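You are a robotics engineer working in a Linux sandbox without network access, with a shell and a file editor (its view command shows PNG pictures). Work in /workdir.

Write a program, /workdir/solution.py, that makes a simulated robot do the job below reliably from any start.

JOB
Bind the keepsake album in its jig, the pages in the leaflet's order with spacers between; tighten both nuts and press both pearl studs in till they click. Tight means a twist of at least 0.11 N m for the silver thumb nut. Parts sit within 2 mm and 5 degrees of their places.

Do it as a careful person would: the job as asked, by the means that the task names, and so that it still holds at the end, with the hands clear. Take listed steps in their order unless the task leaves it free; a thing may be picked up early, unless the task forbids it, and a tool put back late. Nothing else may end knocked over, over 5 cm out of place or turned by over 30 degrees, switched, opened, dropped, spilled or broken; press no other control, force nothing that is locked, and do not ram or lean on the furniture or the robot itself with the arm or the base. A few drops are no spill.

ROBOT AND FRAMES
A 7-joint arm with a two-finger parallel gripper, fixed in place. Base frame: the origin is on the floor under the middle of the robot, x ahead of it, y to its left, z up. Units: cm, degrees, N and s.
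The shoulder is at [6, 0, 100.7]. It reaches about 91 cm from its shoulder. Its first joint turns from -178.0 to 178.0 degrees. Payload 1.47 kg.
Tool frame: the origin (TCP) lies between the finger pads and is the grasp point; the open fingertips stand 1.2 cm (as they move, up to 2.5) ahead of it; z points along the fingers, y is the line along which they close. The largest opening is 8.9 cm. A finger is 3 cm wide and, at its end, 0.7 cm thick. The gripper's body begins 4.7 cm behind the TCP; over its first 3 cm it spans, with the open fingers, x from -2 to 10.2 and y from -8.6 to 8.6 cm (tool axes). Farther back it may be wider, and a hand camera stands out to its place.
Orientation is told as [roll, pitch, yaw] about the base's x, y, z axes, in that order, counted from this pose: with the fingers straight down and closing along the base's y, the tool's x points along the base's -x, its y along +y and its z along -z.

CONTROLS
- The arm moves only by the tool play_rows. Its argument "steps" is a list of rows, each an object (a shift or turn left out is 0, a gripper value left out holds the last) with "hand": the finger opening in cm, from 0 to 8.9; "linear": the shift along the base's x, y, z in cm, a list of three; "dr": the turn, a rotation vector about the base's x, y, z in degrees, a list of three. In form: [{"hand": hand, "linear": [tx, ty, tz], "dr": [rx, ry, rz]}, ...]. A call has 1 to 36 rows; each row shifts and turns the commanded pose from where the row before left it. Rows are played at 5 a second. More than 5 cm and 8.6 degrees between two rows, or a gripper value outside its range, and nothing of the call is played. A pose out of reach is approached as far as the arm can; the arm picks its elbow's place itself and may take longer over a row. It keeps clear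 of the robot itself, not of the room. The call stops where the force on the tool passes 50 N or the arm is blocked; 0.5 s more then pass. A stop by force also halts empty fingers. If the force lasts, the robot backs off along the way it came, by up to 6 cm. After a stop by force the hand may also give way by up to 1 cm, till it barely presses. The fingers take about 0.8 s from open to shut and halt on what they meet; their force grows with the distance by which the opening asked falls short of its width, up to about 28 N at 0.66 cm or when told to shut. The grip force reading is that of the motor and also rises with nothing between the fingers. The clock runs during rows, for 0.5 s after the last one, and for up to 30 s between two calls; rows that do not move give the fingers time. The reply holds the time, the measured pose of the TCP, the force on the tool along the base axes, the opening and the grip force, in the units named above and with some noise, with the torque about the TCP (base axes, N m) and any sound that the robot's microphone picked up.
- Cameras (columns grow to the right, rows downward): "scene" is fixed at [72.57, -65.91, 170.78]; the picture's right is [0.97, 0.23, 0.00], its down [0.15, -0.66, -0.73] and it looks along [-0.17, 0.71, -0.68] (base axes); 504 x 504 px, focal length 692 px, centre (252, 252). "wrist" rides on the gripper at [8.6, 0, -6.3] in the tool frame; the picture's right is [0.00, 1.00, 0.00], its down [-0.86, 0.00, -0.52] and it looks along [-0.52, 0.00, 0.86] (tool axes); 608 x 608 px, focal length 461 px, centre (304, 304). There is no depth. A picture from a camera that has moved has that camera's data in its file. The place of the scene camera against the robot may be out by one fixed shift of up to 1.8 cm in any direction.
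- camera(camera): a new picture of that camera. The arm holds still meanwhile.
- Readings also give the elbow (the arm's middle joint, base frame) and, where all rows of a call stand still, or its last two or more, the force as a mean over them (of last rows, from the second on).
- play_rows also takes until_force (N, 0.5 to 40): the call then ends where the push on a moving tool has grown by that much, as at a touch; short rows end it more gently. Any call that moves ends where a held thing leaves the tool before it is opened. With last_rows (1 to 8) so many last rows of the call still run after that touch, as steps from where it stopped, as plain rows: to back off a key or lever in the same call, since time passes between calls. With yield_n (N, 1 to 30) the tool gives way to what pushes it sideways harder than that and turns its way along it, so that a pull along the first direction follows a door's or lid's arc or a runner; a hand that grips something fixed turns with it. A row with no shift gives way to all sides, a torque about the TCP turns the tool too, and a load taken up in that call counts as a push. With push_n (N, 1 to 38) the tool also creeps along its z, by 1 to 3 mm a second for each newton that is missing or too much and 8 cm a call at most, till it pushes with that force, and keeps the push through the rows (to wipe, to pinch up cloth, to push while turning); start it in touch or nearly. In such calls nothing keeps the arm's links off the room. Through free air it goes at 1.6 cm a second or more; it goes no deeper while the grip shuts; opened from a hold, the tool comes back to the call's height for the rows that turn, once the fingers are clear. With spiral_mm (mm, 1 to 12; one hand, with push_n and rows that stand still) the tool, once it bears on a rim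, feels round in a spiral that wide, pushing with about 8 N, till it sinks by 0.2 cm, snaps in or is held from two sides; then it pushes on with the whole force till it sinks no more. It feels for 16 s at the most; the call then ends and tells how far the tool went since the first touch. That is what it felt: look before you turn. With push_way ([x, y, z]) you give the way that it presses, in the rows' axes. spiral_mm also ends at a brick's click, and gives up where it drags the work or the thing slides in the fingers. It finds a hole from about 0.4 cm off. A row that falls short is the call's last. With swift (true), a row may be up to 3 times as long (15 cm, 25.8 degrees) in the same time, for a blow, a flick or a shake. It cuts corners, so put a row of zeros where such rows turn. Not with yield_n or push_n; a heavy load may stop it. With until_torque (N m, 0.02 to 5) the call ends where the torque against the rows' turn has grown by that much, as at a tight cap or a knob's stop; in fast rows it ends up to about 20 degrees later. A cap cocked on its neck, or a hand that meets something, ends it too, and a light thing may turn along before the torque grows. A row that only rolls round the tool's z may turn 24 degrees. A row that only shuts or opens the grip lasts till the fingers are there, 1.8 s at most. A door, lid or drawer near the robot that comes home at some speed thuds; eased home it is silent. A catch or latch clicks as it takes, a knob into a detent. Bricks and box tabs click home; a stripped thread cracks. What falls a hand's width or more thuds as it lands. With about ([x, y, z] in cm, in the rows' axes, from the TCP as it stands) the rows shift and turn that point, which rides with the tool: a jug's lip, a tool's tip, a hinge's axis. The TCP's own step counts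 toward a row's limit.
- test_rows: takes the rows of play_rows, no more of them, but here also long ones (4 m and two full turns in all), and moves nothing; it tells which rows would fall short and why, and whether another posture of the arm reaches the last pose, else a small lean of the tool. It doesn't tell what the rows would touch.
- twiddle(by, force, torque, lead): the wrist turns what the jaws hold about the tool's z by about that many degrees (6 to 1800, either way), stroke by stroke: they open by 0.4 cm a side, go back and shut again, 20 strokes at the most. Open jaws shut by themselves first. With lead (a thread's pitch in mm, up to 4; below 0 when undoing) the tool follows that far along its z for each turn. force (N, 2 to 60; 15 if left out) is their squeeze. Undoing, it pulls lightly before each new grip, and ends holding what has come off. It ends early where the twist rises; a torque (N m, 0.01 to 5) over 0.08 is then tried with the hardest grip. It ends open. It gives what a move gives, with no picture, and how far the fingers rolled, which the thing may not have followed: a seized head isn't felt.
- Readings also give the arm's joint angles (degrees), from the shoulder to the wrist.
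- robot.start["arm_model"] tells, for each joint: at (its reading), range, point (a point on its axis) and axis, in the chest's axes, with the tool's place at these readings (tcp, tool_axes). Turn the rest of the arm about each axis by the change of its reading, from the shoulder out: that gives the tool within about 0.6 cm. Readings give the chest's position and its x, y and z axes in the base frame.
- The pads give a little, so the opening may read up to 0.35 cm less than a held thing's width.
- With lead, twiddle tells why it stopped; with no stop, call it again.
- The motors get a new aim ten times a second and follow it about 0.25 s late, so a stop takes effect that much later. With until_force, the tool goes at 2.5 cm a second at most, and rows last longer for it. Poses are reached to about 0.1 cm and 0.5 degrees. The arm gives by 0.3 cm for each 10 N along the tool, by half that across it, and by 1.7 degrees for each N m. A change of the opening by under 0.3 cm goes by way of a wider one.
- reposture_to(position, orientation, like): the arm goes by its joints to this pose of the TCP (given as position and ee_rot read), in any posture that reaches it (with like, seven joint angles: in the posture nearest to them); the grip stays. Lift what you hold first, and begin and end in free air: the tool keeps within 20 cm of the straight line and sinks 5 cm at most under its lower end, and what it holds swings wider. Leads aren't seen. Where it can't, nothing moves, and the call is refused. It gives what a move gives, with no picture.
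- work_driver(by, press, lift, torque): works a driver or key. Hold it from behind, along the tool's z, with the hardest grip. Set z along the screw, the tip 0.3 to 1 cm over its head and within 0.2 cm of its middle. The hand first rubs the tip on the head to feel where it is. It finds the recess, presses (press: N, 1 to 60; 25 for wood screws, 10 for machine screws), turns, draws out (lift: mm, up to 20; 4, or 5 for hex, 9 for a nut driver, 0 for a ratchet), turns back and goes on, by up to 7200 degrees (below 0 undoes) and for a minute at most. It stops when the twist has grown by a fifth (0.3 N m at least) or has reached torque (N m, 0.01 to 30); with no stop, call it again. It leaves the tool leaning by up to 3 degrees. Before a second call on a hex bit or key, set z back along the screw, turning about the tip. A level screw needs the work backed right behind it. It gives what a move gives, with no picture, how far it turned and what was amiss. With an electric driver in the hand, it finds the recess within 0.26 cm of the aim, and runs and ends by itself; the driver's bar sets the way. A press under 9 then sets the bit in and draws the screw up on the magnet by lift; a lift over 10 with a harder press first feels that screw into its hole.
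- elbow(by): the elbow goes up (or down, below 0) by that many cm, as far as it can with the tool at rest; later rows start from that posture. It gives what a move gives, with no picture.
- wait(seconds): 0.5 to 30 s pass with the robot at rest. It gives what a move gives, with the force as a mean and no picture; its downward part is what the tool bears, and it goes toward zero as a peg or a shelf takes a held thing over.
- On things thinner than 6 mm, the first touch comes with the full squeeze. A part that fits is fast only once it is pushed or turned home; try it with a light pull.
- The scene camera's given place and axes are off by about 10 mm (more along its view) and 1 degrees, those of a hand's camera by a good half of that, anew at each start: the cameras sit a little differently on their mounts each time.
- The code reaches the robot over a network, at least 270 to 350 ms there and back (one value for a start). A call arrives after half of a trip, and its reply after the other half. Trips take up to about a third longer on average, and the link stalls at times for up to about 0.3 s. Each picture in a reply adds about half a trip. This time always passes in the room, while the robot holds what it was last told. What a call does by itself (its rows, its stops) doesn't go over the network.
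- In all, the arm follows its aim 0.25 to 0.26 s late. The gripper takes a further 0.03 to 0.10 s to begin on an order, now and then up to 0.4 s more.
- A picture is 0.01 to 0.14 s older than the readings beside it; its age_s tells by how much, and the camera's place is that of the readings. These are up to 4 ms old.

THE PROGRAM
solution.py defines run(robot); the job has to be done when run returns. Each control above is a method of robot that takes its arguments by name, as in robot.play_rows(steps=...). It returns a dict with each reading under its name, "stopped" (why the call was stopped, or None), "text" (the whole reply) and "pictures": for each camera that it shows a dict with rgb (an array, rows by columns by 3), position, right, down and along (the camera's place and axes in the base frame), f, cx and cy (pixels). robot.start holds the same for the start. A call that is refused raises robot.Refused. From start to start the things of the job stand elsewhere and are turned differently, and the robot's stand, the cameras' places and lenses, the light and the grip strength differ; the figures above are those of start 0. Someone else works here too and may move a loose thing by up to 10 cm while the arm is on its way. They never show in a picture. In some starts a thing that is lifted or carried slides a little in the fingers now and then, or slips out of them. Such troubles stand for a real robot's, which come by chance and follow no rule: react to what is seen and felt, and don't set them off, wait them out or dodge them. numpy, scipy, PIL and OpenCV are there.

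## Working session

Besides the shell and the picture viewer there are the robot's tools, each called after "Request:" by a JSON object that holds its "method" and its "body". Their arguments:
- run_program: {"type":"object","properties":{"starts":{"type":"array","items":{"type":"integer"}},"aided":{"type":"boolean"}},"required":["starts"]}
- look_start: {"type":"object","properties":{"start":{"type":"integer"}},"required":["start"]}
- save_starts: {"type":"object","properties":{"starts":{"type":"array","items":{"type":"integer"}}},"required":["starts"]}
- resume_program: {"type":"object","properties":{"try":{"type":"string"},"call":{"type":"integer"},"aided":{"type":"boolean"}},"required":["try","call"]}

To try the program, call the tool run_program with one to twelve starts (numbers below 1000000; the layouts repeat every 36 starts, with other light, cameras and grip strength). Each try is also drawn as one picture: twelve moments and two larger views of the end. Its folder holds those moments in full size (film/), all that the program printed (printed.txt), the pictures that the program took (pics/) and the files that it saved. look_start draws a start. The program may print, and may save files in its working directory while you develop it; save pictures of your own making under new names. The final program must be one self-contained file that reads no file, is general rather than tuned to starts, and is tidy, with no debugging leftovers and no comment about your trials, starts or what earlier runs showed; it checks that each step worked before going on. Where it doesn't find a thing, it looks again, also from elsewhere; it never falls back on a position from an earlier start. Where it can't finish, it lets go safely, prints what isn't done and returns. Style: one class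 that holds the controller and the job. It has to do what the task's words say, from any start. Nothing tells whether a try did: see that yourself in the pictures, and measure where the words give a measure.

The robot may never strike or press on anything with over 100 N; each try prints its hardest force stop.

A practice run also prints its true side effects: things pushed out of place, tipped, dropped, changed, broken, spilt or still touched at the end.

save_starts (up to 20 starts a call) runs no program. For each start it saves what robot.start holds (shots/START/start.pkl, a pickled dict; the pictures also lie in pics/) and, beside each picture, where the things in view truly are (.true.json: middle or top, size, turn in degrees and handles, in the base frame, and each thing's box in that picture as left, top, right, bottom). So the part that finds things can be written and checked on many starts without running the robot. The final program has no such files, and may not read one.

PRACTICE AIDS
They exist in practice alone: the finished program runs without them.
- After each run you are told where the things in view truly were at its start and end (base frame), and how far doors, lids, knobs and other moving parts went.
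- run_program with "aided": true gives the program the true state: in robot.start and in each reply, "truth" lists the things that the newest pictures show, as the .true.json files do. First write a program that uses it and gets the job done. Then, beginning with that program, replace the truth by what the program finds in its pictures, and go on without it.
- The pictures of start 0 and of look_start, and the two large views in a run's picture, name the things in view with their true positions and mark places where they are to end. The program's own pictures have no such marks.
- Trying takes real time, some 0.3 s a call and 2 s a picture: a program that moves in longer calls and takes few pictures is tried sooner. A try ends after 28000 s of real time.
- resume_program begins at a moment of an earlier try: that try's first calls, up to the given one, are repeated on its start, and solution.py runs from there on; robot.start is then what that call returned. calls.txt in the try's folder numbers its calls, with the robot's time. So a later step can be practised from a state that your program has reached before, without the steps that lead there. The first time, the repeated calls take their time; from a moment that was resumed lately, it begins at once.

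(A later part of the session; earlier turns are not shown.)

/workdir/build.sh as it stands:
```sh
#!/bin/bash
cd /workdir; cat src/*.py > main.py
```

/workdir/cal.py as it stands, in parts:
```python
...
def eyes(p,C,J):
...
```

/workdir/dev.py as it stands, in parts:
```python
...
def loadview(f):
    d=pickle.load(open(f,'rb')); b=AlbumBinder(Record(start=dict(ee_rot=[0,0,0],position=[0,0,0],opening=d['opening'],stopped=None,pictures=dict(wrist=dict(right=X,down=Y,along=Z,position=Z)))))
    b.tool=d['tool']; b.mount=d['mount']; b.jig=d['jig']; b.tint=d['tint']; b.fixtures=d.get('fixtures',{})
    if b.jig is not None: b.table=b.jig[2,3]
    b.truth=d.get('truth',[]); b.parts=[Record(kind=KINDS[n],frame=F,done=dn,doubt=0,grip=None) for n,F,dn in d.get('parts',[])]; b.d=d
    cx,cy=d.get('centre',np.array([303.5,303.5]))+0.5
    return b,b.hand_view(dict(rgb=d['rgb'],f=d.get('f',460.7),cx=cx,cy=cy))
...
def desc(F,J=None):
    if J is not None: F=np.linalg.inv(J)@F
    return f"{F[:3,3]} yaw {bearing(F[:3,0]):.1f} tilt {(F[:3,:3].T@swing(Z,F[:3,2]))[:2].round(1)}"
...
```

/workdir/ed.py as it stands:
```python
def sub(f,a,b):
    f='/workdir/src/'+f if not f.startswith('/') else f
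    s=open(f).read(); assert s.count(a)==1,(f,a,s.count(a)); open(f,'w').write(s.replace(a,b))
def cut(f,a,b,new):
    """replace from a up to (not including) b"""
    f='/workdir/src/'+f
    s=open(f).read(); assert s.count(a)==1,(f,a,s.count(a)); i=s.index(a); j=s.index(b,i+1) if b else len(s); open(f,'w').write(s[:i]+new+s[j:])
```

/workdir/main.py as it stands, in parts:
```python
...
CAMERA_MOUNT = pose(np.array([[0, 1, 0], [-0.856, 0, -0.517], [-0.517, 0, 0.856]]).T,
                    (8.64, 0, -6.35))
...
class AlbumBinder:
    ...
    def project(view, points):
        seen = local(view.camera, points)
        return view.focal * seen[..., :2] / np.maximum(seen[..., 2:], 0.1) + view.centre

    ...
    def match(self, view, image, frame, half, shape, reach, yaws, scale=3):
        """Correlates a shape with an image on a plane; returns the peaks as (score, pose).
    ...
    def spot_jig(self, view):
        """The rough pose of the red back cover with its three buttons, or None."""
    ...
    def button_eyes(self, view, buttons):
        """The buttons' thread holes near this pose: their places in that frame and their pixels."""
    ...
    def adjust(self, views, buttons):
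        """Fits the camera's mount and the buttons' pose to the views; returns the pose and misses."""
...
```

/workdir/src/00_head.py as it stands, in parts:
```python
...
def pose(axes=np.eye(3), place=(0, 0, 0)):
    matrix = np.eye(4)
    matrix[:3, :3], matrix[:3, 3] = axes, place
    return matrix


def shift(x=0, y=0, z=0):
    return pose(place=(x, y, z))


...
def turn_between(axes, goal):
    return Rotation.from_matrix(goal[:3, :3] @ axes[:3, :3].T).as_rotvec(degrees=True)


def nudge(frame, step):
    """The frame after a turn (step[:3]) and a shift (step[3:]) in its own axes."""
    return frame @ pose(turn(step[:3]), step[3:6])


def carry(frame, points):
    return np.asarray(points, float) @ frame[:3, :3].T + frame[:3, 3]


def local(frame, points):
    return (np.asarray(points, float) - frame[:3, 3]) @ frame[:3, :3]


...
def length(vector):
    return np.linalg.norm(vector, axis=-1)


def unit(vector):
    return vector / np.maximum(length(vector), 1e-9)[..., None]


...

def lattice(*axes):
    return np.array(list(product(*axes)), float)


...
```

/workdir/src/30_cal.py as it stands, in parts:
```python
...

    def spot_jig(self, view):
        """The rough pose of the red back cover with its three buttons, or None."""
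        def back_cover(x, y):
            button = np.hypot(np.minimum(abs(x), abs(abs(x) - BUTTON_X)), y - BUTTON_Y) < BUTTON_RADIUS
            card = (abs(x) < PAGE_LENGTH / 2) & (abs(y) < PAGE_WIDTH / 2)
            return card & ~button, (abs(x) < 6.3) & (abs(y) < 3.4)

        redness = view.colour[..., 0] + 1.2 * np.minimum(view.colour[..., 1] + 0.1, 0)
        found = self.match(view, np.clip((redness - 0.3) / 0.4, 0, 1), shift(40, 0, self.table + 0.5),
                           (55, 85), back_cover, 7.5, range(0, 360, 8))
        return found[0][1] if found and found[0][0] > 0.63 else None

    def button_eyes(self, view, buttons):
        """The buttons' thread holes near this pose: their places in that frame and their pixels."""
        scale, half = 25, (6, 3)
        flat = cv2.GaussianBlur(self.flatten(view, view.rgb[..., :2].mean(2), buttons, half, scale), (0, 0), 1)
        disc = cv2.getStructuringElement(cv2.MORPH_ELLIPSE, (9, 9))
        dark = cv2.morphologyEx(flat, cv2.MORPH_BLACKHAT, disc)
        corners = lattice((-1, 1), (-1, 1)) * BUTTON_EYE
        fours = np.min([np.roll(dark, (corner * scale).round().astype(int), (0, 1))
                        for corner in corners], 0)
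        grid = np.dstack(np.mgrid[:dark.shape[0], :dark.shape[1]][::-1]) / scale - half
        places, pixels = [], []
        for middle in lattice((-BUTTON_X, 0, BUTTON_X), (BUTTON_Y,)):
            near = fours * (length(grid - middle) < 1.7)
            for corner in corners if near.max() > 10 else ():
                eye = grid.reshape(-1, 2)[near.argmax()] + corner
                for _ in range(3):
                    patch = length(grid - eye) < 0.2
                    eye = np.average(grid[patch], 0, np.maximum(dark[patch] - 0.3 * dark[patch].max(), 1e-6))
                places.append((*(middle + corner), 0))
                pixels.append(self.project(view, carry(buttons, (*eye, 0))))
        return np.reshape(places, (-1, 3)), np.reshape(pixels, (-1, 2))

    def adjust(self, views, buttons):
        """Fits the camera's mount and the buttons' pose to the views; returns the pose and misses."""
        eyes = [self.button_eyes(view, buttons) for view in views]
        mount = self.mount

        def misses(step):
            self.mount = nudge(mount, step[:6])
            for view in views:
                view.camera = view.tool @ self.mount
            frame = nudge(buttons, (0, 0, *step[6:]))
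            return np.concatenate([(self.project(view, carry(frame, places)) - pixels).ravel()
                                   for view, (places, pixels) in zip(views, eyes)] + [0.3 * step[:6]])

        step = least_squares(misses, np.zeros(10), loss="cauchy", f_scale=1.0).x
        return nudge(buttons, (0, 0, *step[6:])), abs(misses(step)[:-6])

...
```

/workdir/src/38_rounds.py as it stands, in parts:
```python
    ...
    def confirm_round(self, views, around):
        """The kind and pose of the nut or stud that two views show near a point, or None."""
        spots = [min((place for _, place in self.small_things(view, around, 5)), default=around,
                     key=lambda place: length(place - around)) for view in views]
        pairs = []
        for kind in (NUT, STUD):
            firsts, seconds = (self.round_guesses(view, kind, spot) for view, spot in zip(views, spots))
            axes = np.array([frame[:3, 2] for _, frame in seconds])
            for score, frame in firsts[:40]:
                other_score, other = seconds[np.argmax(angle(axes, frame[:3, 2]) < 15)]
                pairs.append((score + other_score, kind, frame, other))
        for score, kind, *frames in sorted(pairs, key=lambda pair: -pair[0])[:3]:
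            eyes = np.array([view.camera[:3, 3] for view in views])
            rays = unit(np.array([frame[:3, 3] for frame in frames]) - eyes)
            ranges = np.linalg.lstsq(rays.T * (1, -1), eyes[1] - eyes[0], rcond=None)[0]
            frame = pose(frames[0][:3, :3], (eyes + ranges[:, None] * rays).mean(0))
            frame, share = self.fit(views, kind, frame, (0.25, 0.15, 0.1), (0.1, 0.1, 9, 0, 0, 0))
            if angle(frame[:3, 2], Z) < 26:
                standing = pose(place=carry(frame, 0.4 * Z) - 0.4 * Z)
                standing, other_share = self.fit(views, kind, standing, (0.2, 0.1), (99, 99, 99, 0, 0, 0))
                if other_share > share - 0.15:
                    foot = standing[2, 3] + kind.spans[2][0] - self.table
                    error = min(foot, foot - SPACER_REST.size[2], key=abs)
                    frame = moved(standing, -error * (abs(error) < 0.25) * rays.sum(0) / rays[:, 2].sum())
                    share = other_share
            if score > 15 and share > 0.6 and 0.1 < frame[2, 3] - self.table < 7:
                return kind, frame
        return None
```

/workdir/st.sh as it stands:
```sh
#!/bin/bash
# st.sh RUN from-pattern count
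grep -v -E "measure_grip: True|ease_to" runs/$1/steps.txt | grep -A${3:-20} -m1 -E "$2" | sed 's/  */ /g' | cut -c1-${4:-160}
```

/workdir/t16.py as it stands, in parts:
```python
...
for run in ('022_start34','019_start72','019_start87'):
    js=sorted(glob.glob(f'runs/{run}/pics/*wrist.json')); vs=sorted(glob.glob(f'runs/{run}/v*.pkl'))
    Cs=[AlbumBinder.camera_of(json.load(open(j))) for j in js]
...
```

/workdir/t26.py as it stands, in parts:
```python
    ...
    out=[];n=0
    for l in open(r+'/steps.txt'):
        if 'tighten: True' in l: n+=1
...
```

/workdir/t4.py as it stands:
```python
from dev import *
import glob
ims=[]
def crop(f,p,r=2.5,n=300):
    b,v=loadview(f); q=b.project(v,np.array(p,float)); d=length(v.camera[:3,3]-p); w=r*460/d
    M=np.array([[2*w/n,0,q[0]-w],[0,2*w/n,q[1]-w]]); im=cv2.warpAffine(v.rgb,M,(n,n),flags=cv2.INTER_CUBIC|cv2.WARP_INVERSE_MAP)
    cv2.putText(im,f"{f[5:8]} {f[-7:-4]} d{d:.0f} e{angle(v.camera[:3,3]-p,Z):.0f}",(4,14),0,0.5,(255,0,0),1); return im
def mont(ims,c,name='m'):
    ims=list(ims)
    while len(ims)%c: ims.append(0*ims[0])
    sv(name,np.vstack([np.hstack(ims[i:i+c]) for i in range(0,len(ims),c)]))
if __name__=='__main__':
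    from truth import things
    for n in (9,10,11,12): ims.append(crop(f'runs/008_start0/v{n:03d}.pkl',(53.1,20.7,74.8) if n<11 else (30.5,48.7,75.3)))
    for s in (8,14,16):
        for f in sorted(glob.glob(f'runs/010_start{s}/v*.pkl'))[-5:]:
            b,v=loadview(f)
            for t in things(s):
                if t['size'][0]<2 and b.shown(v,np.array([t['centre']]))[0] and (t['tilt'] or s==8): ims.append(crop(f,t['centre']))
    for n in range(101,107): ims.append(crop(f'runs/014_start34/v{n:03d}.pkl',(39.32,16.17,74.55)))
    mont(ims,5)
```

```bash
cd /workdir; cat > t30.py <<'E'
from dev import *
import glob
run=sys.argv[1]
vs=[loadview(f'runs/{run}/v{n:03d}.pkl') for n in range(1,9)]
b=vs[0][0]; views=[v for _,v in vs]
print([ (t['name'],t['centre'],t['yaw']) for t in b.truth if 'back' in t['name'] or 'jig' in t['name'] or 'album' in t['name']])
seen=b.spot_jig(views[0]); print(desc(seen))
bt=seen
for i in range(5):
    print([len(b.button_eyes(v,bt)[0]) for v in views[1:]])
    bt,m=b.adjust(views[1:],bt); print(desc(bt),len(m),(m<1).sum(),np.median(m),local(CAMERA_MOUNT,b.mount[:3,3]),turn_between(CAMERA_MOUNT,b.mount))
print([b.spot_jig(v) is not None and desc(b.spot_jig(v)) for v in views])
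E
python t30.py 040_start211
```

```text
[('back cover', [62.9, 28.7, 77.2], -45.0)]
[62.67 30.   75.5 ] yaw -48.0 tilt [0. 0.]
[12, 12, 12, 8, 8, 4, 4]
[62.21 30.59 75.5 ] yaw -45.3 tilt [0. 0.] 120 63 0.9618509680703511 [ 0.64 -0.98  0.86] [ 0.56 -0.85  0.24]
[12, 12, 0, 12, 8, 8, 4]
[62.31 30.57 74.73] yaw -44.5 tilt [0. 0.] 112 63 0.769423397896773 [ 0.55 -0.27  1.16] [-0.13  1.92  0.41]
[12, 12, 0, 8, 8, 0, 4]
[62.2  30.61 75.18] yaw -43.9 tilt [0. 0.] 88 59 0.46016775616035943 [ 0.05 -0.88  0.86] [-1.07 -0.13 -0.64]
[12, 12, 0, 12, 8, 0, 4]
[62.17 30.61 75.31] yaw -43.7 tilt [0. 0.] 96 58 0.44342895829976214 [-0.14 -1.    0.8 ] [-1.5  -0.63 -0.92]
[12, 12, 0, 12, 8, 0, 4]
[62.18 30.6  75.32] yaw -43.8 tilt [0. 0.] 96 59 0.43641897656773665 [-0.08 -0.98  0.78] [-1.39 -0.59 -0.76]
['[62.67 30.   75.5 ] yaw -48.0 tilt [0. 0.]', '[62.   30.67 75.5 ] yaw -40.0 tilt [0. 0.]', '[62.  31.  75.5] yaw -48.0 tilt [0. 0.]', '[64.33 30.33 75.5 ] yaw -48.0 tilt [0. 0.]', '[64.67 29.33 75.5 ] yaw -48.0 tilt [0. 0.]', '[64.67 28.   75.5 ] yaw -40.0 tilt [0. 0.]', '[63.67 26.67 75.5 ] yaw -40.0 tilt [0. 0.]', '[63.33 27.   75.5 ] yaw -40.0 tilt [0. 0.]']
```

```bash
cd /workdir; python - <<'E'
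from ed import *
sub('00_head.py','''def lattice(*axes):''','''def crossing(eyes, points):
    """The place nearest to the lines from the eyes through the points."""
    rays = unit(np.subtract(points, eyes))
    across = np.eye(3) - rays[:, :, None] * rays[:, None]
    return np.linalg.lstsq(across.sum(0), np.einsum("nij,nj->i", across, eyes), rcond=None)[0]


def lattice(*axes):''')
sub('38_rounds.py','''            ranges = np.linalg.lstsq(rays.T * (1, -1), eyes[1] - eyes[0], rcond=None)[0]
            frame = pose(frames[0][:3, :3], (eyes + ranges[:, None] * rays).mean(0))
''','''            frame = pose(frames[0][:3, :3], crossing(eyes, eyes + rays))
''')
sub('30_cal.py','''        for _ in range(3):
            buttons, misses = self.adjust(views, buttons)
''','''        sightings = [(view.camera[:3, 3], seen[:3, 3]) for view, seen in zip(views, map(self.spot_jig, views))
                     if seen is not None]
        if len(sightings) < 4:
            return False
        buttons = pose(buttons[:3, :3], crossing(*zip(*sightings)))
        for _ in range(3):
            buttons, misses = self.adjust(views, buttons)
''')
E
./build.sh; cat > t30.py <<'E'
from dev import *
import glob,re,time
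from multiprocessing import Pool
def one(run):
    m=re.search(r'v(\d+) calibrate',open(run+'/steps.txt').read()); N=int(m[1])
    vs=[loadview(f'{run}/v{n:03d}.pkl') for n in range(1,N+1)]
    b=vs[0][0]; views=[v for _,v in vs]
    T=[ (t['centre'],t['yaw']) for t in b.truth if 'back' in t['name']]
    seen=b.spot_jig(views[0]); views=views[1:]; t0=time.time()
    S=[(v.camera[:3,3],s[:3,3]) for v,s in zip(views,map(b.spot_jig,views)) if s is not None]
    bt=pose(seen[:3,:3],crossing(*zip(*S))); b0=bt; out=[]
    for i in range(3):
        bt,m=b.adjust(views,bt); out.append((m<1).sum())
    return f"{run[5:]} {len(S)}/{len(views)} z {bt[2,3]:.1f} err0 {local(bt,b0[:3,3])} yaw {turn_between(bt,b0)[2]:.1f} {out} of {len(m)} vs truth {T and bt[:3,3]-T[0][0]} {time.time()-t0:.1f}s"
with Pool(4) as p:
    for r in p.imap(one,sorted(glob.glob('runs/03[79]_*')+glob.glob('runs/040_*'))): print(r.replace('np.int64',''))
E
nproc; python t30.py
```

```text
2
037_start108 7/7 z 75.4 err0 [-0.08  0.11 -1.15] yaw -2.9 [(168), (168), (168)] of 168 vs truth [-0.1  -0.1  -1.81] 21.5s
037_start110 8/8 z 75.3 err0 [-0.25  0.25 -1.04] yaw -3.0 [(192), (192), (192)] of 192 vs truth [] 30.0s
037_start111 7/7 z 75.4 err0 [-0.07 -0.01  0.66] yaw -3.0 [(168), (168), (168)] of 168 vs truth [] 26.5s
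037_start113 7/7 z 75.4 err0 [ 0.15  0.12 -0.28] yaw -3.2 [(168), (168), (168)] of 168 vs truth [] 25.2s
037_start114 7/7 z 75.4 err0 [-0.01  0.1  -0.97] yaw -3.1 [(168), (168), (168)] of 168 vs truth [] 23.9s
037_start115 7/7 z 75.4 err0 [ 0.01 -0.24  1.29] yaw -3.2 [(168), (168), (168)] of 168 vs truth [] 24.7s
037_start117 7/7 z 75.4 err0 [ 0.06  0.22 -1.37] yaw 5.0 [(168), (168), (168)] of 168 vs truth [] 26.5s
037_start119 7/7 z 75.4 err0 [ 0.13  0.16 -0.36] yaw -3.0 [(168), (168), (168)] of 168 vs truth [] 27.6s
037_start122 7/7 z 75.3 err0 [-0.   -0.04  1.17] yaw -3.1 [(168), (168), (168)] of 168 vs truth [] 27.3s
037_start124 7/7 z 75.4 err0 [0.04 0.07 0.39] yaw -3.0 [(168), (168), (168)] of 168 vs truth [] 22.7s
037_start136 8/8 z 75.4 err0 [-0.19  0.02  0.28] yaw -3.0 [(192), (192), (192)] of 192 vs truth [] 28.2s
037_start139 7/7 z 75.4 err0 [-0.    0.1  -0.52] yaw -3.0 [(168), (168), (168)] of 168 vs truth [] 25.3s
039_start156 7/7 z 75.4 err0 [ 0.01 -0.02  0.58] yaw -2.9 [(168), (168), (168)] of 168 vs truth [] 26.7s
039_start157 7/7 z 75.3 err0 [0.05 0.   0.92] yaw -3.0 [(167), (167), (167)] of 168 vs truth [] 27.2s
039_start159 8/8 z 75.4 err0 [-0.06  0.07 -0.79] yaw -3.0 [(192), (192), (192)] of 192 vs truth [] 30.9s
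039_start161 8/8 z 75.4 err0 [0.01 0.11 0.06] yaw -3.0 [(192), (192), (192)] of 192 vs truth [] 30.2s
039_start162 7/7 z 75.4 err0 [ 0.11  0.21 -1.74] yaw -3.1 [(168), (168), (168)] of 168 vs truth [] 24.2s
039_start163 8/8 z 75.4 err0 [-0.02 -0.19  1.37] yaw -3.1 [(192), (192), (192)] of 192 vs truth [] 27.8s
039_start164 8/8 z 75.4 err0 [ 0.16  0.16 -0.63] yaw -3.0 [(192), (192), (192)] of 192 vs truth [] 28.6s
039_start165 7/7 z 75.4 err0 [-0.02  0.05  0.13] yaw -3.0 [(168), (168), (168)] of 168 vs truth [] 24.5s
039_start166 7/7 z 75.4 err0 [ 0.11  0.08 -0.33] yaw -2.9 [(168), (168), (168)] of 168 vs truth [] 25.3s
039_start167 7/7 z 75.5 err0 [-0.13  0.07 -0.12] yaw -3.1 [(168), (168), (168)] of 168 vs truth [] 25.6s
039_start168 7/7 z 75.4 err0 [-0.11  0.13 -0.82] yaw -3.0 [(168), (168), (168)] of 168 vs truth [] 24.3s
039_start171 7/7 z 75.3 err0 [0.19 0.02 0.21] yaw -3.0 [(168), (168), (168)] of 168 vs truth [] 20.9s
040_start173 7/7 z 75.4 err0 [-0.06  0.01 -0.46] yaw -3.0 [(168), (168), (168)] of 168 vs truth [] 21.7s
040_start176 7/7 z 75.4 err0 [-0.02  0.2  -0.93] yaw -3.0 [(168), (168), (168)] of 168 vs truth [-0.09 -0.03 -1.79] 23.7s
040_start177 7/7 z 75.4 err0 [-0.14  0.1  -0.64] yaw -3.0 [(168), (168), (168)] of 168 vs truth [] 21.0s
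040_start178 7/7 z 75.4 err0 [ 0.18  0.16 -0.24] yaw -3.0 [(168), (168), (168)] of 168 vs truth [] 23.1s
040_start179 8/8 z 75.4 err0 [ 0.   0.2 -1.1] yaw -3.0 [(192), (192), (192)] of 192 vs truth [-0.07 -0.1  -1.82] 24.7s
040_start181 7/7 z 75.4 err0 [ 0.07  0.16 -1.01] yaw -2.9 [(168), (168), (168)] of 168 vs truth [-0.12 -0.05 -1.79] 22.0s
040_start184 7/7 z 75.3 err0 [-0.06 -0.09  1.37] yaw -3.0 [(168), (168), (168)] of 168 vs truth [] 24.0s
040_start186 7/7 z 75.4 err0 [-0.09  0.11 -0.69] yaw -3.0 [(168), (168), (168)] of 168 vs truth [] 23.5s
040_start192 7/7 z 75.4 err0 [ 0.22  0.2  -1.57] yaw -2.9 [(168), (168), (168)] of 168 vs truth [] 22.9s
040_start194 7/7 z 75.3 err0 [ 0.05  0.1  -0.6 ] yaw -3.0 [(168), (168), (168)] of 168 vs truth [] 23.9s
040_start197 8/8 z 75.4 err0 [-0.14  0.09 -0.13] yaw -2.9 [(192), (192), (192)] of 192 vs truth [] 19.9s
040_start211 7/7 z 75.4 err0 [ 0.34  0.56 -1.88] yaw -3.1 [(160), (168), (168)] of 168 vs truth [-0.06 -0.05 -1.81] 17.0s
```

```bash
cd /workdir; python - <<'E'
from ed import *
sub('30_cal.py','''        sightings = [(view.camera[:3, 3], seen[:3, 3]) for view, seen in zip(views, map(self.spot_jig, views))
                     if seen is not None]
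        if len(sightings) < 4:
            return False
        buttons = pose(buttons[:3, :3], crossing(*zip(*sightings)))
        for _ in range(3):
            buttons, misses = self.adjust(views, buttons)
''','''        sightings = [self.spot_jig(view, buttons[:3, 3], (14, 14)) for view in views]
        for loss in ("soft_l1", "cauchy", "cauchy"):
            eyes = [self.button_eyes(view, buttons if seen is None else seen) for view, seen in zip(views, sightings)]
            buttons, misses = self.adjust(views, eyes, buttons, loss)
            sightings = [buttons] * len(views)
''')
sub('30_cal.py','''    def adjust(self, views, buttons):
        """Fits the camera's mount and the buttons' pose to the views; returns the pose and misses."""
        eyes = [self.button_eyes(view, buttons) for view in views]
''','''    def adjust(self, views, eyes, buttons, loss):
        """Fits the camera's mount and the buttons' pose to the eyes seen; returns the pose and the misses."""
''')
sub('30_cal.py','loss="cauchy", f_scale=1.0','loss=loss')
sub('30_cal.py','''def spot_jig(self, view):''','''def spot_jig(self, view, around=(40, 0), half=(55, 85)):''')
sub('30_cal.py','''shift(40, 0, self.table + 0.5),
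                           (55, 85), back_cover''','''shift(*around[:2], self.table + 0.5),
                           half, back_cover''')
E
./build.sh; cat > t30.py <<'E'
from dev import *
import glob,re,time
from multiprocessing import Pool
def one(run):
    m=re.search(r'v(\d+) calibrate',open(run+'/steps.txt').read()); N=int(m[1])
    vs=[loadview(f'{run}/v{n:03d}.pkl') for n in range(1,N+1)]
    b=vs[0][0]; allv=[v for _,v in vs]; res=[]; rng=np.random.default_rng(N+len(run)+int(run[-3:]))
    for k in range(3):
        b.mount=nudge(CAMERA_MOUNT,rng.normal(size=6)*(0.7,0.7,0.7,0.7,0.7,1.2)*(k>0))
        for v in allv: v.camera=v.tool@b.mount
        buttons=b.spot_jig(allv[0],allv[0].camera[:3,3],(30,30)); views=allv[1:]; t0=time.time()
        if buttons is None: res.append('none'); continue
        sightings=[b.spot_jig(v,buttons[:3,3],(14,14)) for v in views]; ns=sum(s is not None for s in sightings); out=[]
        for loss in ("soft_l1","cauchy","cauchy"):
            eyes=[b.button_eyes(v,buttons if s is None else s) for v,s in zip(views,sightings)]
            buttons,m=b.adjust(views,eyes,buttons,loss); sightings=[buttons]*len(views); out.append(int((m<1).sum()))
        res.append(f"{ns}/{len(views)} {out[0]},{out[-1]}/{len(m)} {buttons[:3,3]}")
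    return run[5:]+' '+' | '.join(res)+f' {time.time()-t0:.1f}s'
with Pool(2) as p:
    for r in p.imap(one,sorted(glob.glob('runs/039_*')+glob.glob('runs/040_*'))): print(r)
E
OMP_NUM_THREADS=1 python t30.py
```

```text
039_start156 7/7 168,168/168 [48.72 21.57 75.39] | 7/7 168,168/168 [48.72 21.57 75.39] | 7/7 168,168/168 [48.72 21.57 75.39] 3.2s
039_start157 7/7 168,167/168 [52.25 32.17 75.35] | 7/7 168,167/168 [52.25 32.17 75.35] | 7/7 168,167/168 [52.25 32.17 75.35] 3.1s
039_start159 8/8 192,192/192 [55.78 14.5  75.36] | 8/8 192,192/192 [55.78 14.5  75.36] | 8/8 192,192/192 [55.78 14.5  75.36] 4.6s
039_start161 8/8 192,192/192 [55.79 14.51 75.35] | 3/8 160,192/192 [55.79 14.51 75.35] | 8/8 192,192/192 [55.79 14.51 75.35] 4.2s
039_start162 7/7 168,168/168 [55.77 35.72 75.35] | 7/7 168,168/168 [55.77 35.72 75.35] | 7/7 168,168/168 [55.77 35.72 75.35] 4.0s
039_start163 8/8 192,192/192 [55.78 21.58 75.37] | 8/8 192,192/192 [55.78 21.58 75.37] | 8/8 192,192/192 [55.78 21.58 75.37] 4.9s
039_start164 8/8 192,192/192 [59.34 25.11 75.39] | 8/8 192,192/192 [59.34 25.11 75.39] | 6/8 192,192/192 [59.34 25.11 75.39] 4.9s
039_start165 7/7 168,168/168 [55.79 35.72 75.36] | 7/7 168,168/168 [55.79 35.72 75.36] | 2/7 79,168/168 [55.79 35.72 75.36] 4.2s
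039_start166 7/7 168,168/168 [52.25 32.17 75.41] | 7/7 168,168/168 [52.25 32.17 75.41] | 7/7 168,168/168 [52.25 32.17 75.41] 3.9s
039_start167 7/7 168,168/168 [59.33 32.19 75.46] | 7/7 168,168/168 [59.33 32.19 75.46] | 6/7 168,168/168 [59.33 32.19 75.46] 3.9s
039_start168 7/7 168,168/168 [55.79 35.72 75.36] | 7/7 168,168/168 [55.79 35.72 75.36] | 7/7 168,168/168 [55.79 35.72 75.36] 3.6s
039_start171 7/7 168,168/168 [48.71 28.65 75.33] | 7/7 168,168/168 [48.71 28.65 75.33] | 7/7 168,168/168 [48.71 28.65 75.33] 3.6s
040_start173 7/7 168,168/168 [45.19 25.1  75.39] | 7/7 168,168/168 [45.19 25.1  75.39] | 7/7 168,168/168 [45.19 25.1  75.39] 4.0s
040_start176 7/7 168,168/168 [48.71 21.57 75.41] | 7/7 168,168/168 [48.71 21.57 75.41] | 1/7 59,168/168 [48.71 21.57 75.41] 3.9s
040_start177 7/7 168,168/168 [52.24 32.18 75.42] | 7/7 168,168/168 [52.24 32.18 75.42] | 7/7 168,168/168 [52.24 32.18 75.42] 3.5s
040_start178 7/7 168,168/168 [48.71 28.65 75.39] | 7/7 168,168/168 [48.71 28.65 75.39] | 7/7 168,168/168 [48.71 28.65 75.39] 3.3s
040_start179 8/8 192,192/192 [59.33 25.1  75.38] | 8/8 192,192/192 [59.33 25.1  75.38] | 0/8 33,42/128 [61.79 25.97 72.41] 3.5s
040_start181 7/7 168,168/168 [55.78 28.65 75.41] | 5/7 168,168/168 [55.78 28.65 75.41] | 7/7 168,168/168 [55.78 28.65 75.41] 3.4s
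040_start184 7/7 168,168/168 [52.26 39.23 75.35] | 7/7 168,168/168 [52.26 39.23 75.35] | 4/7 128,168/168 [52.26 39.23 75.35] 3.2s
040_start186 7/7 168,168/168 [55.78 35.73 75.37] | 7/7 168,168/168 [55.78 35.73 75.37] | 7/7 168,168/168 [55.78 35.73 75.37] 3.8s
040_start192 7/7 168,168/168 [48.73 21.59 75.35] | 0/7 96,168/168 [48.73 21.59 75.35] | 7/7 168,168/168 [48.73 21.59 75.35] 3.8s
040_start194 7/7 168,168/168 [52.25 25.09 75.35] | 7/7 168,168/168 [52.25 25.09 75.35] | 7/7 168,168/168 [52.25 25.09 75.35] 4.2s
040_start197 8/8 192,192/192 [55.79 14.5  75.42] | 8/8 192,192/192 [55.79 14.5  75.42] | 8/8 192,192/192 [55.79 14.5  75.42] 3.7s
040_start211 7/7 168,168/168 [62.84 28.65 75.39] | 7/7 168,168/168 [62.84 28.65 75.39] | 7/7 168,168/168 [62.84 28.65 75.39] 3.3s
```

```bash
cd /workdir; python - <<'E'
from ed import *
cut('30_cal.py','''        redness = view.colour[..., 0]''','''    def button_eyes''','''        redness = view.colour[..., 0] + 1.2 * np.minimum(view.colour[..., 1] + 0.1, 0)
        image, planes = np.clip((redness - 0.3) / 0.4, 0, 1), [shift(*around[:2], self.table + z) for z in heights]
        found = [peak for plane in planes for peak in self.match(view, image, plane, half, back_cover, 7.5, range(0, 360, 8))]
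        score, frame = max(found, key=lambda peak: peak[0], default=(0, None))
        return frame if score > 0.63 else None

''')
sub('30_cal.py','around=(40, 0), half=(55, 85)):','around=(40, 0), half=(55, 85), heights=(0.5,)):')
sub('30_cal.py','buttons[:3, 3], (14, 14))','buttons[:3, 3], (14, 14), (-2, 0.5, 3))')
E
./build.sh; sed -i 's/(14,14))/(14,14),(-2,0.5,3))/' t30.py; OMP_NUM_THREADS=1 python t30.py | cut -c1-170
```

```text
039_start156 7/7 168,168/168 [48.72 21.57 75.39] | 7/7 168,168/168 [48.72 21.57 75.39] | 7/7 168,168/168 [48.72 21.57 75.39] 6.9s
039_start157 7/7 168,167/168 [52.25 32.17 75.35] | 7/7 168,167/168 [52.25 32.17 75.35] | 7/7 168,167/168 [52.25 32.17 75.35] 7.0s
039_start159 8/8 192,192/192 [55.78 14.5  75.36] | 8/8 192,192/192 [55.78 14.5  75.36] | 8/8 192,192/192 [55.78 14.5  75.36] 7.9s
039_start161 8/8 192,192/192 [55.79 14.51 75.35] | 8/8 192,192/192 [55.79 14.51 75.35] | 8/8 192,192/192 [55.79 14.51 75.35] 7.6s
039_start162 7/7 168,168/168 [55.77 35.72 75.35] | 7/7 168,168/168 [55.77 35.72 75.35] | 7/7 168,168/168 [55.77 35.72 75.35] 6.5s
039_start163 8/8 192,192/192 [55.78 21.58 75.37] | 8/8 192,192/192 [55.78 21.58 75.37] | 8/8 192,192/192 [55.78 21.58 75.37] 7.7s
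039_start164 8/8 192,192/192 [59.34 25.11 75.39] | 8/8 192,192/192 [59.34 25.11 75.39] | 8/8 192,192/192 [59.34 25.11 75.39] 8.1s
039_start165 7/7 168,168/168 [55.79 35.72 75.36] | 7/7 168,168/168 [55.79 35.72 75.36] | 7/7 168,168/168 [55.79 35.72 75.36] 6.5s
039_start166 7/7 168,168/168 [52.25 32.17 75.41] | 7/7 168,168/168 [52.25 32.17 75.41] | 7/7 168,168/168 [52.25 32.17 75.41] 6.5s
039_start167 7/7 168,168/168 [59.33 32.19 75.46] | 7/7 168,168/168 [59.33 32.19 75.46] | 7/7 168,168/168 [59.33 32.19 75.46] 6.8s
039_start168 7/7 168,168/168 [55.79 35.72 75.36] | 7/7 168,168/168 [55.79 35.72 75.36] | 7/7 168,168/168 [55.79 35.72 75.36] 6.5s
039_start171 7/7 168,168/168 [48.71 28.65 75.33] | 7/7 168,168/168 [48.71 28.65 75.33] | 7/7 168,168/168 [48.71 28.65 75.33] 6.5s
040_start173 7/7 168,168/168 [45.19 25.1  75.39] | 7/7 168,168/168 [45.19 25.1  75.39] | 7/7 168,168/168 [45.19 25.1  75.39] 6.0s
040_start176 7/7 168,168/168 [48.71 21.57 75.41] | 7/7 168,168/168 [48.71 21.57 75.41] | 7/7 168,168/168 [48.71 21.57 75.41] 5.9s
040_start177 7/7 168,168/168 [52.24 32.18 75.42] | 7/7 168,168/168 [52.24 32.18 75.42] | 7/7 168,168/168 [52.24 32.18 75.42] 6.0s
040_start178 7/7 168,168/168 [48.71 28.65 75.39] | 7/7 168,168/168 [48.71 28.65 75.39] | 7/7 168,168/168 [48.71 28.65 75.39] 5.7s
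040_start179 8/8 192,192/192 [59.33 25.1  75.38] | 8/8 192,192/192 [59.33 25.1  75.38] | 8/8 192,192/192 [59.33 25.1  75.38] 6.4s
040_start181 7/7 168,168/168 [55.78 28.65 75.41] | 7/7 168,168/168 [55.78 28.65 75.41] | 7/7 168,168/168 [55.78 28.65 75.41] 5.8s
040_start184 7/7 168,168/168 [52.26 39.23 75.35] | 7/7 168,168/168 [52.26 39.23 75.35] | 7/7 168,168/168 [52.26 39.23 75.35] 6.4s
040_start186 7/7 168,168/168 [55.78 35.73 75.37] | 7/7 168,168/168 [55.78 35.73 75.37] | 7/7 168,168/168 [55.78 35.73 75.37] 5.9s
040_start192 7/7 168,168/168 [48.73 21.59 75.35] | 7/7 168,168/168 [48.73 21.59 75.35] | 7/7 168,168/168 [48.73 21.59 75.35] 6.2s
040_start194 7/7 168,168/168 [52.25 25.09 75.35] | 7/7 168,168/168 [52.25 25.09 75.35] | 7/7 168,168/168 [52.25 25.09 75.35] 5.9s
040_start197 8/8 192,192/192 [55.79 14.5  75.42] | 8/8 192,192/192 [55.79 14.5  75.42] | 8/8 192,192/192 [55.79 14.5  75.42] 7.5s
040_start211 7/7 168,168/168 [62.84 28.65 75.4 ] | 7/7 168,168/168 [62.84 28.65 75.39] | 7/7 168,168/168 [62.84 28.65 75.39] 6.8s
```

```bash
cd /workdir; for s in 173 178 179 194 186 197 184 181 192 177; do echo "== $s"; grep -E "DROP" runs/040_start$s/steps.txt | sed 's/  */ /g' | cut -c1-110 | tail -3; head -1 runs/040_start$s/printed.txt | cut -c1-90; ls runs/040_start$s/v*.pkl | wc -l; done; ls runs/040_start173/film
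```

```text
== 173
119 DROP spacer 1/10 [-19.36 -15.08 4.96] yaw 2.2 tilt [ 0.6 -0.4]
215 DROP pink page 8/15 [17.34 -2.07 10.2 ] yaw 4.2 tilt [0.3 0.2]
445 DROP green page 12/16 [ 8.54 -2.84 10.22] yaw 1.8 tilt [-0. 0.]
Stopped, since a green page could not be picked up. Not done: stacking the album, tighteni
80
== 178
116 DROP spacer 8/10 [-0.8 -0.9 7.66] yaw 0.1 tilt [0.3 0.3]
201 DROP pink page 14/16 [ 1.98 -2.86 7.38] yaw 1.0 tilt [-0.1 -0.5]
Stopped, since a pink page could not be picked up. Not done: stacking the album, tightenin
45
== 179
129 DROP spacer 9/10 [-0.35 0.57 7.46] yaw 0.1 tilt [-0.1 -0.3]
486 DROP pink page 5/6 [0.02 0.05 7.31] yaw -0.1 tilt [ 0. -0.1]
Stopped, since a pink page could not be picked up. Not done: stacking the album, tightenin
59
== 194
208 DROP spacer 2/8 [-14.1 -8.44 6.34] yaw -0.1 tilt [-0.3 0.4]
474 DROP blue page 7/9 [ 2.25 -0.48 10.11] yaw -1.5 tilt [-0.6 -0.1]
Stopped, since a blue page could not be picked up. Not done: stacking the album, tightenin
71
== 186
168 DROP pink page 2/13 [28.44 -6.39 5.18] yaw 0.1 tilt [-0.1 -0.6]
541 DROP spacer 7/10 [-3.43 -1.3 7.2 ] yaw 0.8 tilt [ 0.1 -0.1]
765 DROP front cover 14/15 [-0.27 -3.17 7.45] yaw -0.2 tilt [0.3 0.2]
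Stopped, since a front cover could not be picked up. Not done: stacking the album, tighten
103
== 197
270 DROP spacer 8/9 [-1.4 -0.96 7.66] yaw 0.1 tilt [-0.1 -0.1]
308 DROP spacer 5/9 [-8.65 -3.6 6.55] yaw -3.1 tilt [0.1 0.3]
604 DROP yellow page 1/8 [ -4.16 -16. 4.96] yaw -0.3 tilt [-7.5 0.6]
Stopped, since a yellow page would not go onto the posts. Not done: stacking the album, ti
71
== 184
235 DROP spacer 9/10 [0.31 0.69 7.5 ] yaw -0.2 tilt [ 0. -0.4]
320 DROP spacer 18/27 [ 0.26 -1.47 9.69] yaw -62.6 tilt [ 0.4 -0. ]
Stopped, since a spacer would not go onto the posts. Not done: stacking the album, tighten
41
== 181
123 DROP spacer 4/9 [-8.83 -8.44 6.36] yaw 1.4 tilt [ 0.3 -0.2]
187 DROP spacer 8/8 [0.04 1.95 7.76] yaw 0.3 tilt [-0. 0.]
Stopped, since a spacer could not be picked up. Not done: stacking the album, tightening t
74
== 192
744 DROP purple page 10/10 [0.08 0.18 7.48] yaw 0.1 tilt [-0.4 -0. ]
1989 DROP pearl stud 11/11 [-0.15 -9.93 3.92] yaw 105.1 tilt [-0. -0.3]
2088 DROP pearl stud 7/17 [ 0.49 -10.88 4.22] yaw 50.7 tilt [-21.9 -92.2]
Stopped, since no pearl stud was found. Not done: pressing in the studs, seating the album
218
== 177
294 DROP spacer 7/8 [-0.66 -0.9 7.44] yaw 0.1 tilt [ 0.4 -0.1]
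516 DROP green page 10/16 [25.71 -6.01 5.55] yaw 57.7 tilt [ 0. -0.2]
Stopped, since no green page was found. Not done: stacking the album, tightening the nuts,
82
00_0s.png
01_39s.png
02_104s.png
03_153s.png
04_215s.png
05_299s.png
06_410s.png
07_596s.png
08_900s.png
09_1069s.png
10_1286s.png
11_1442s.png
```

```bash
cd /workdir; cat > t31.py <<'E'
from t4 import *
from dev import *
import glob
def best(run,k=8):
    """crop around the album from the last view that shows it best"""
    fs=sorted(glob.glob(f'runs/{run}/v*.pkl'))[-k:]; out=None
    for f in fs:
        b,v=loadview(f); c=carry(b.jig,(0,-1,2)); p=b.project(v,c); d=length(v.camera[:3,3]-c)
        if (abs(p-304)<220).all() and (out is None or d<=out[0]+1): out=(d,f,v,p)
    if out is None: return np.zeros((400,400,3),np.uint8)
    d,f,v,p=out; h=int(460*10/d)
    im=cv2.getRectSubPix(v.rgb.astype(np.uint8),(2*h,2*h),tuple(p)); im=cv2.resize(im,(400,400)); cv2.putText(im,run[-3:]+' '+f[-7:-4],(4,16),0,0.6,(255,0,0),2); return im
if __name__=='__main__':
    mont([best(r,14) for r in sys.argv[1:]],4)
E
python t31.py $(for s in 173 178 179 194 186 197 184 181 192 177; do echo 040_start$s; done)
```

```text
(no output)
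```

View /workdir/v/m.png

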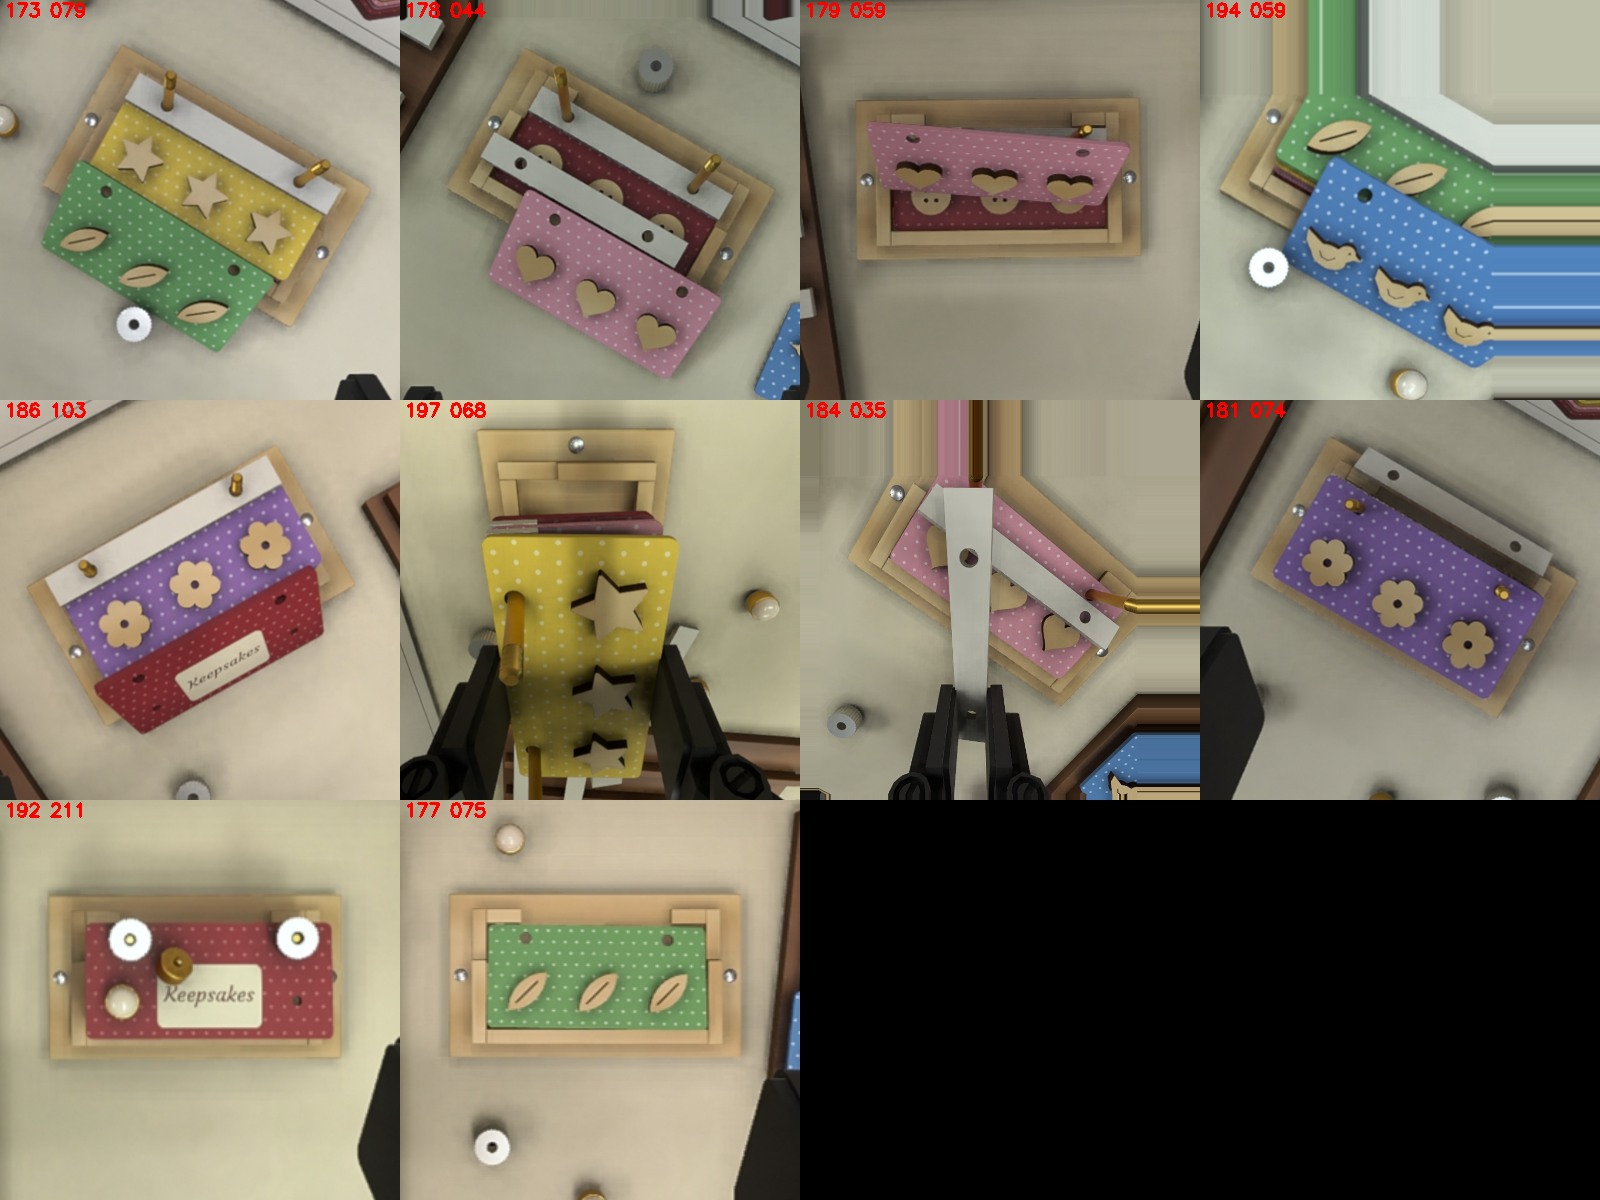

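```bash
cd /workdir; ./st.sh 040_start177 "DROP spacer 7/8" 45 150; echo; ./st.sh 040_start178 "DROP spacer" 22 150
```

```text
294 DROP spacer 7/8 [-0.66 -0.9 7.44] yaw 0.1 tilt [ 0.4 -0.1]
314 v29 on_posts: spacer False [0. 0. 1. 0. 0.17]
332 v30 grip_at: True spacer [-16.48 -1.91 2.04] yaw -0.0 tilt [ 0.5 -0.5] lean 0 yaw -225 d0.55 o1.4 [0.02 0.05 1.98] pitch 0.2 roll 0.5
357 v32 on_posts: spacer [-0.01 -0.03 0.16] yaw -0.0 tilt [0. 0.6] [0.83 1. 1. 1. 0.75]
377 v33 grip_at: True green page [ 27.54 -13.33 1.86] yaw -6.0 tilt [-0.3 -0.3] lean 0 yaw -231 d0.55 o5.21 [-0.07 -0.13 1.64] pitch -0.1 roll -0.3
405 v35 on_posts: green page [0.06 0.07 0.5 ] yaw 0.3 tilt [-0.7 -0.1] [0.88 1. 0.92 0.92 1. ]
420 v35 press_down: 2.8419999999999996
423 v36 on_posts: green page [0.05 0.06 0.48] yaw 0.2 tilt [-0.3 0.1] [0.88 1. 0.83 0.83 1. ]
439 v36 press_down: 2.8419999999999996
442 v37 on_posts: green page [0.11 0.05 0.5 ] yaw 0.1 tilt [-0.3 -0.1] [0.83 1. 0.92 0.92 1. ]
458 v37 press_down: 2.8419999999999996
461 v38 examine: True green page [0.01 0.09 3.29] yaw 0.4 tilt [-0.3 0.1]
461 v38 pick: None green page [0.01 0.09 3.29] yaw 0.4 tilt [-0.3 0.1]
509 v39 grip_at: True green page [0.05 0.09 3.29] yaw 0.4 tilt [-0.4 -0.2] lean 0 yaw -225 d0.55 o5.19 [0.03 0.01 1.83] pitch -0.4 roll -0.3
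516 DROP green page 10/16 [25.71 -6.01 5.55] yaw 57.7 tilt [ 0. -0.2]
521 v40 put_down: [25.82 -6.13 7.31] lean 0 yaw -167
525 v41 examine: True green page [25.75 -6.06 1.62] yaw 57.9 tilt [6.2 3.2]
543 v42 grip_at: True green page [25.76 -6.07 1.66] yaw 57.8 tilt [6.5 3. ] lean 8 yaw -167 d0.45 o5.23 [0.11 0.03 2.1 ] pitch 7.2 roll -0.1
571 v44 on_posts: green page [-0.02 0.02 0.51] yaw -0.4 tilt [-0.8 -0.2] [0.88 1. 1. 0.83 1. ]
586 v44 press_down: 2.8419999999999996
590 v45 on_posts: green page [-0.01 0.06 0.48] yaw -0.1 tilt [-7.7 -0. ] [0.88 1. 0.92 1. 1. ]
605 v45 press_down: 2.8419999999999996
608 v46 on_posts: green page [-0.03 0.06 0.48] yaw -0.2 tilt [-8.9 -0.1] [0.88 1. 1. 1. 1. ]
624 v46 press_down: 2.8419999999999996
628 v47 examine: True green page [-0.12 0.09 3.26] yaw -0.0 tilt [-8.1 0.2]
628 v47 pick: None green page [-0.12 0.09 3.26] yaw -0.0 tilt [-8.1 0.2]
678 v48 grip_at: True green page [-0.11 0.1 3.25] yaw -0.2 tilt [-8.1 -0.2] lean 8 yaw -225 d0.14 o5.21 [0.01 0.02 1.51] pitch 0.1 roll -0.0
691 v49 put_down: [ 40.09 -10.02 9.07] lean 0 yaw -135
694 v50 examine: True green page [40.02 -9.9 2.71] yaw 89.7 tilt [-7.8 0.6]
710 v51 grip_at: True green page [40.05 -9.88 2.72] yaw 89.6 tilt [-8.9 -0.6] lean 9 yaw -135 d0.55 o5.21 [-0.06 0.1 1.71] pitch 0.2 roll -0.1
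740 v53 on_posts: green page [0.02 0.12 0.67] yaw 0.0 tilt [-4.4 -0.1] [0.91 1. 1. 0.92 1. ]
754 v53 press_down: 2.8419999999999996
758 v54 on_posts: green page [0.02 0.09 0.59] yaw 0.2 tilt [-4.7 0.1] [0.88 1. 0.92 0.92 1. ]
773 v54 press_down: 2.8419999999999996
777 v55 on_posts: green page [0.02 0.03 0.66] yaw -0.2 tilt [-4.3 -0.2] [0.88 1. 1. 0.92 1. ]
792 v55 press_down: 2.8419999999999996
796 v56 examine: True green page [-0.06 0.06 3.42] yaw 0.1 tilt [-3.9 0.2]
796 v56 pick: None green page [-0.06 0.06 3.42] yaw 0.1 tilt [-3.9 0.2]
843 v57 grip_at: True green page [-0.06 0.07 3.43] yaw 0.1 tilt [-4.5 0. ] lean 5 yaw -225 d0.45 o5.21 [0.01 0.1 1.76] pitch 0.0 roll -0.0
856 v58 put_down: [ 39.93 -10.01 9.4 ] lean 0 yaw -135
859 v59 examine: True green page [39.89 -9.92 2.64] yaw 90.0 tilt [-8.7 0.3]
874 v60 grip_at: True green page [39.9 -9.94 2.69] yaw 89.9 tilt [-8.6 -0.4] lean 9 yaw -135 d0.55 o5.22 [0.1 0.08 1.72] pitch 0.0 roll -0.1
908 v63 on_posts: green page False [0.21 0.88 0. 0.92 0.42]
911 v64 examine: True green page [0.01 0.02 1.39] yaw -0.8 tilt [-6.7 0.7]
911 v64 pick: None green page [0.01 0.02 1.39] yaw -0.8 tilt [-6.7 0.7]
939 v66 lose: spacer was [-0.63 -0.85 1.5 ] now [[-16.5, 6.2, 1.9], [-16.5, 2.2, 1.9]]

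116 DROP spacer 8/10 [-0.8 -0.9 7.66] yaw 0.1 tilt [0.3 0.3]
129 v17 on_posts: spacer False [0.1 0. 0. 0.75 0.25]
146 v18 grip_at: True spacer [-16.55 -9.92 2.12] yaw 0.1 tilt [0.6 0.6] lean 1 yaw -45 d0.55 o1.4 [0.02 0.03 2.02] pitch 0.2 roll -0.6
173 v20 on_posts: spacer [0.09 0.03 0.06] yaw -0.6 tilt [ 0. -0.9] [0.83 1. 1. 1. 0.75]
180 v21 pick: False pink page [39.48 -2.84 1.82] yaw 12.1 tilt [-1.4 -7.5]
196 v22 grip_at: True pink page [39.47 -2.85 1.87] yaw 12.2 tilt [-1.7 -7.3] lean 0 yaw -33 d0.28 o5.21 [-0.03 -0.07 2.11] pitch 7.1 roll 1.8
201 DROP pink page 14/16 [ 1.98 -2.86 7.38] yaw 1.0 tilt [-0.1 -0.5]
213 v24 on_posts: pink page False [0. 0.83 0. 0.25 0.42]
220 v26 lose: pink page was [ 2.03 -2.83 1.5 ] now [[2.1, -4.7, 1.0]]
220 v26 examine: False pink page [ 2.03 -2.83 1.5 ] yaw 1.0 tilt [ 0. -0.5]
220 v26 pick: None pink page [ 2.12 -4.71 1. ] yaw -0.0 tilt [18.9 -0.2]
247 v27 examine: True pink page [ 2.14 -4.68 1.09] yaw -0.0 tilt [19.3 -0.2]
247 v27 pick: None pink page [ 2.14 -4.68 1.09] yaw -0.0 tilt [19.3 -0.2]
268 v28 examine: True spacer [-0.7 -1.34 1.77] yaw -0.2 tilt [ 0.5 -0. ]
268 v28 pick: None pink page [ 2.14 -4.68 1.09] yaw -0.0 tilt [19.3 -0.2]
268 v28 pick: None pink page [ 2.14 -4.68 1.09] yaw -0.0 tilt [19.3 -0.2]
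268 v28 swivel: False [ 2.14 -4.68 1.09] yaw -0.0 tilt [19.3 -0.2] lean 31 yaw -105
268 v28 hook: False [ 2.14 -4.68 1.09] yaw -0.0 tilt [19.3 -0.2] lean 31 yaw -105
301 v29 lose: pink page was [ 2.14 -4.68 1.09] now [[2.1, -4.7, 1.1]]
301 v29 pick: None pink page [ 2.11 -4.73 1.05] yaw -0.0 tilt [19.1 0.1]
325 v30 examine: True pink page [ 2.11 -4.66 1.08] yaw -0.0 tilt [19.4 -0.2]
325 v30 pick: None pink page [ 2.11 -4.66 1.08] yaw -0.0 tilt [19.4 -0.2]
325 v30 pick: None pink page [ 2.11 -4.66 1.08] yaw -0.0 tilt [19.4 -0.2]
```

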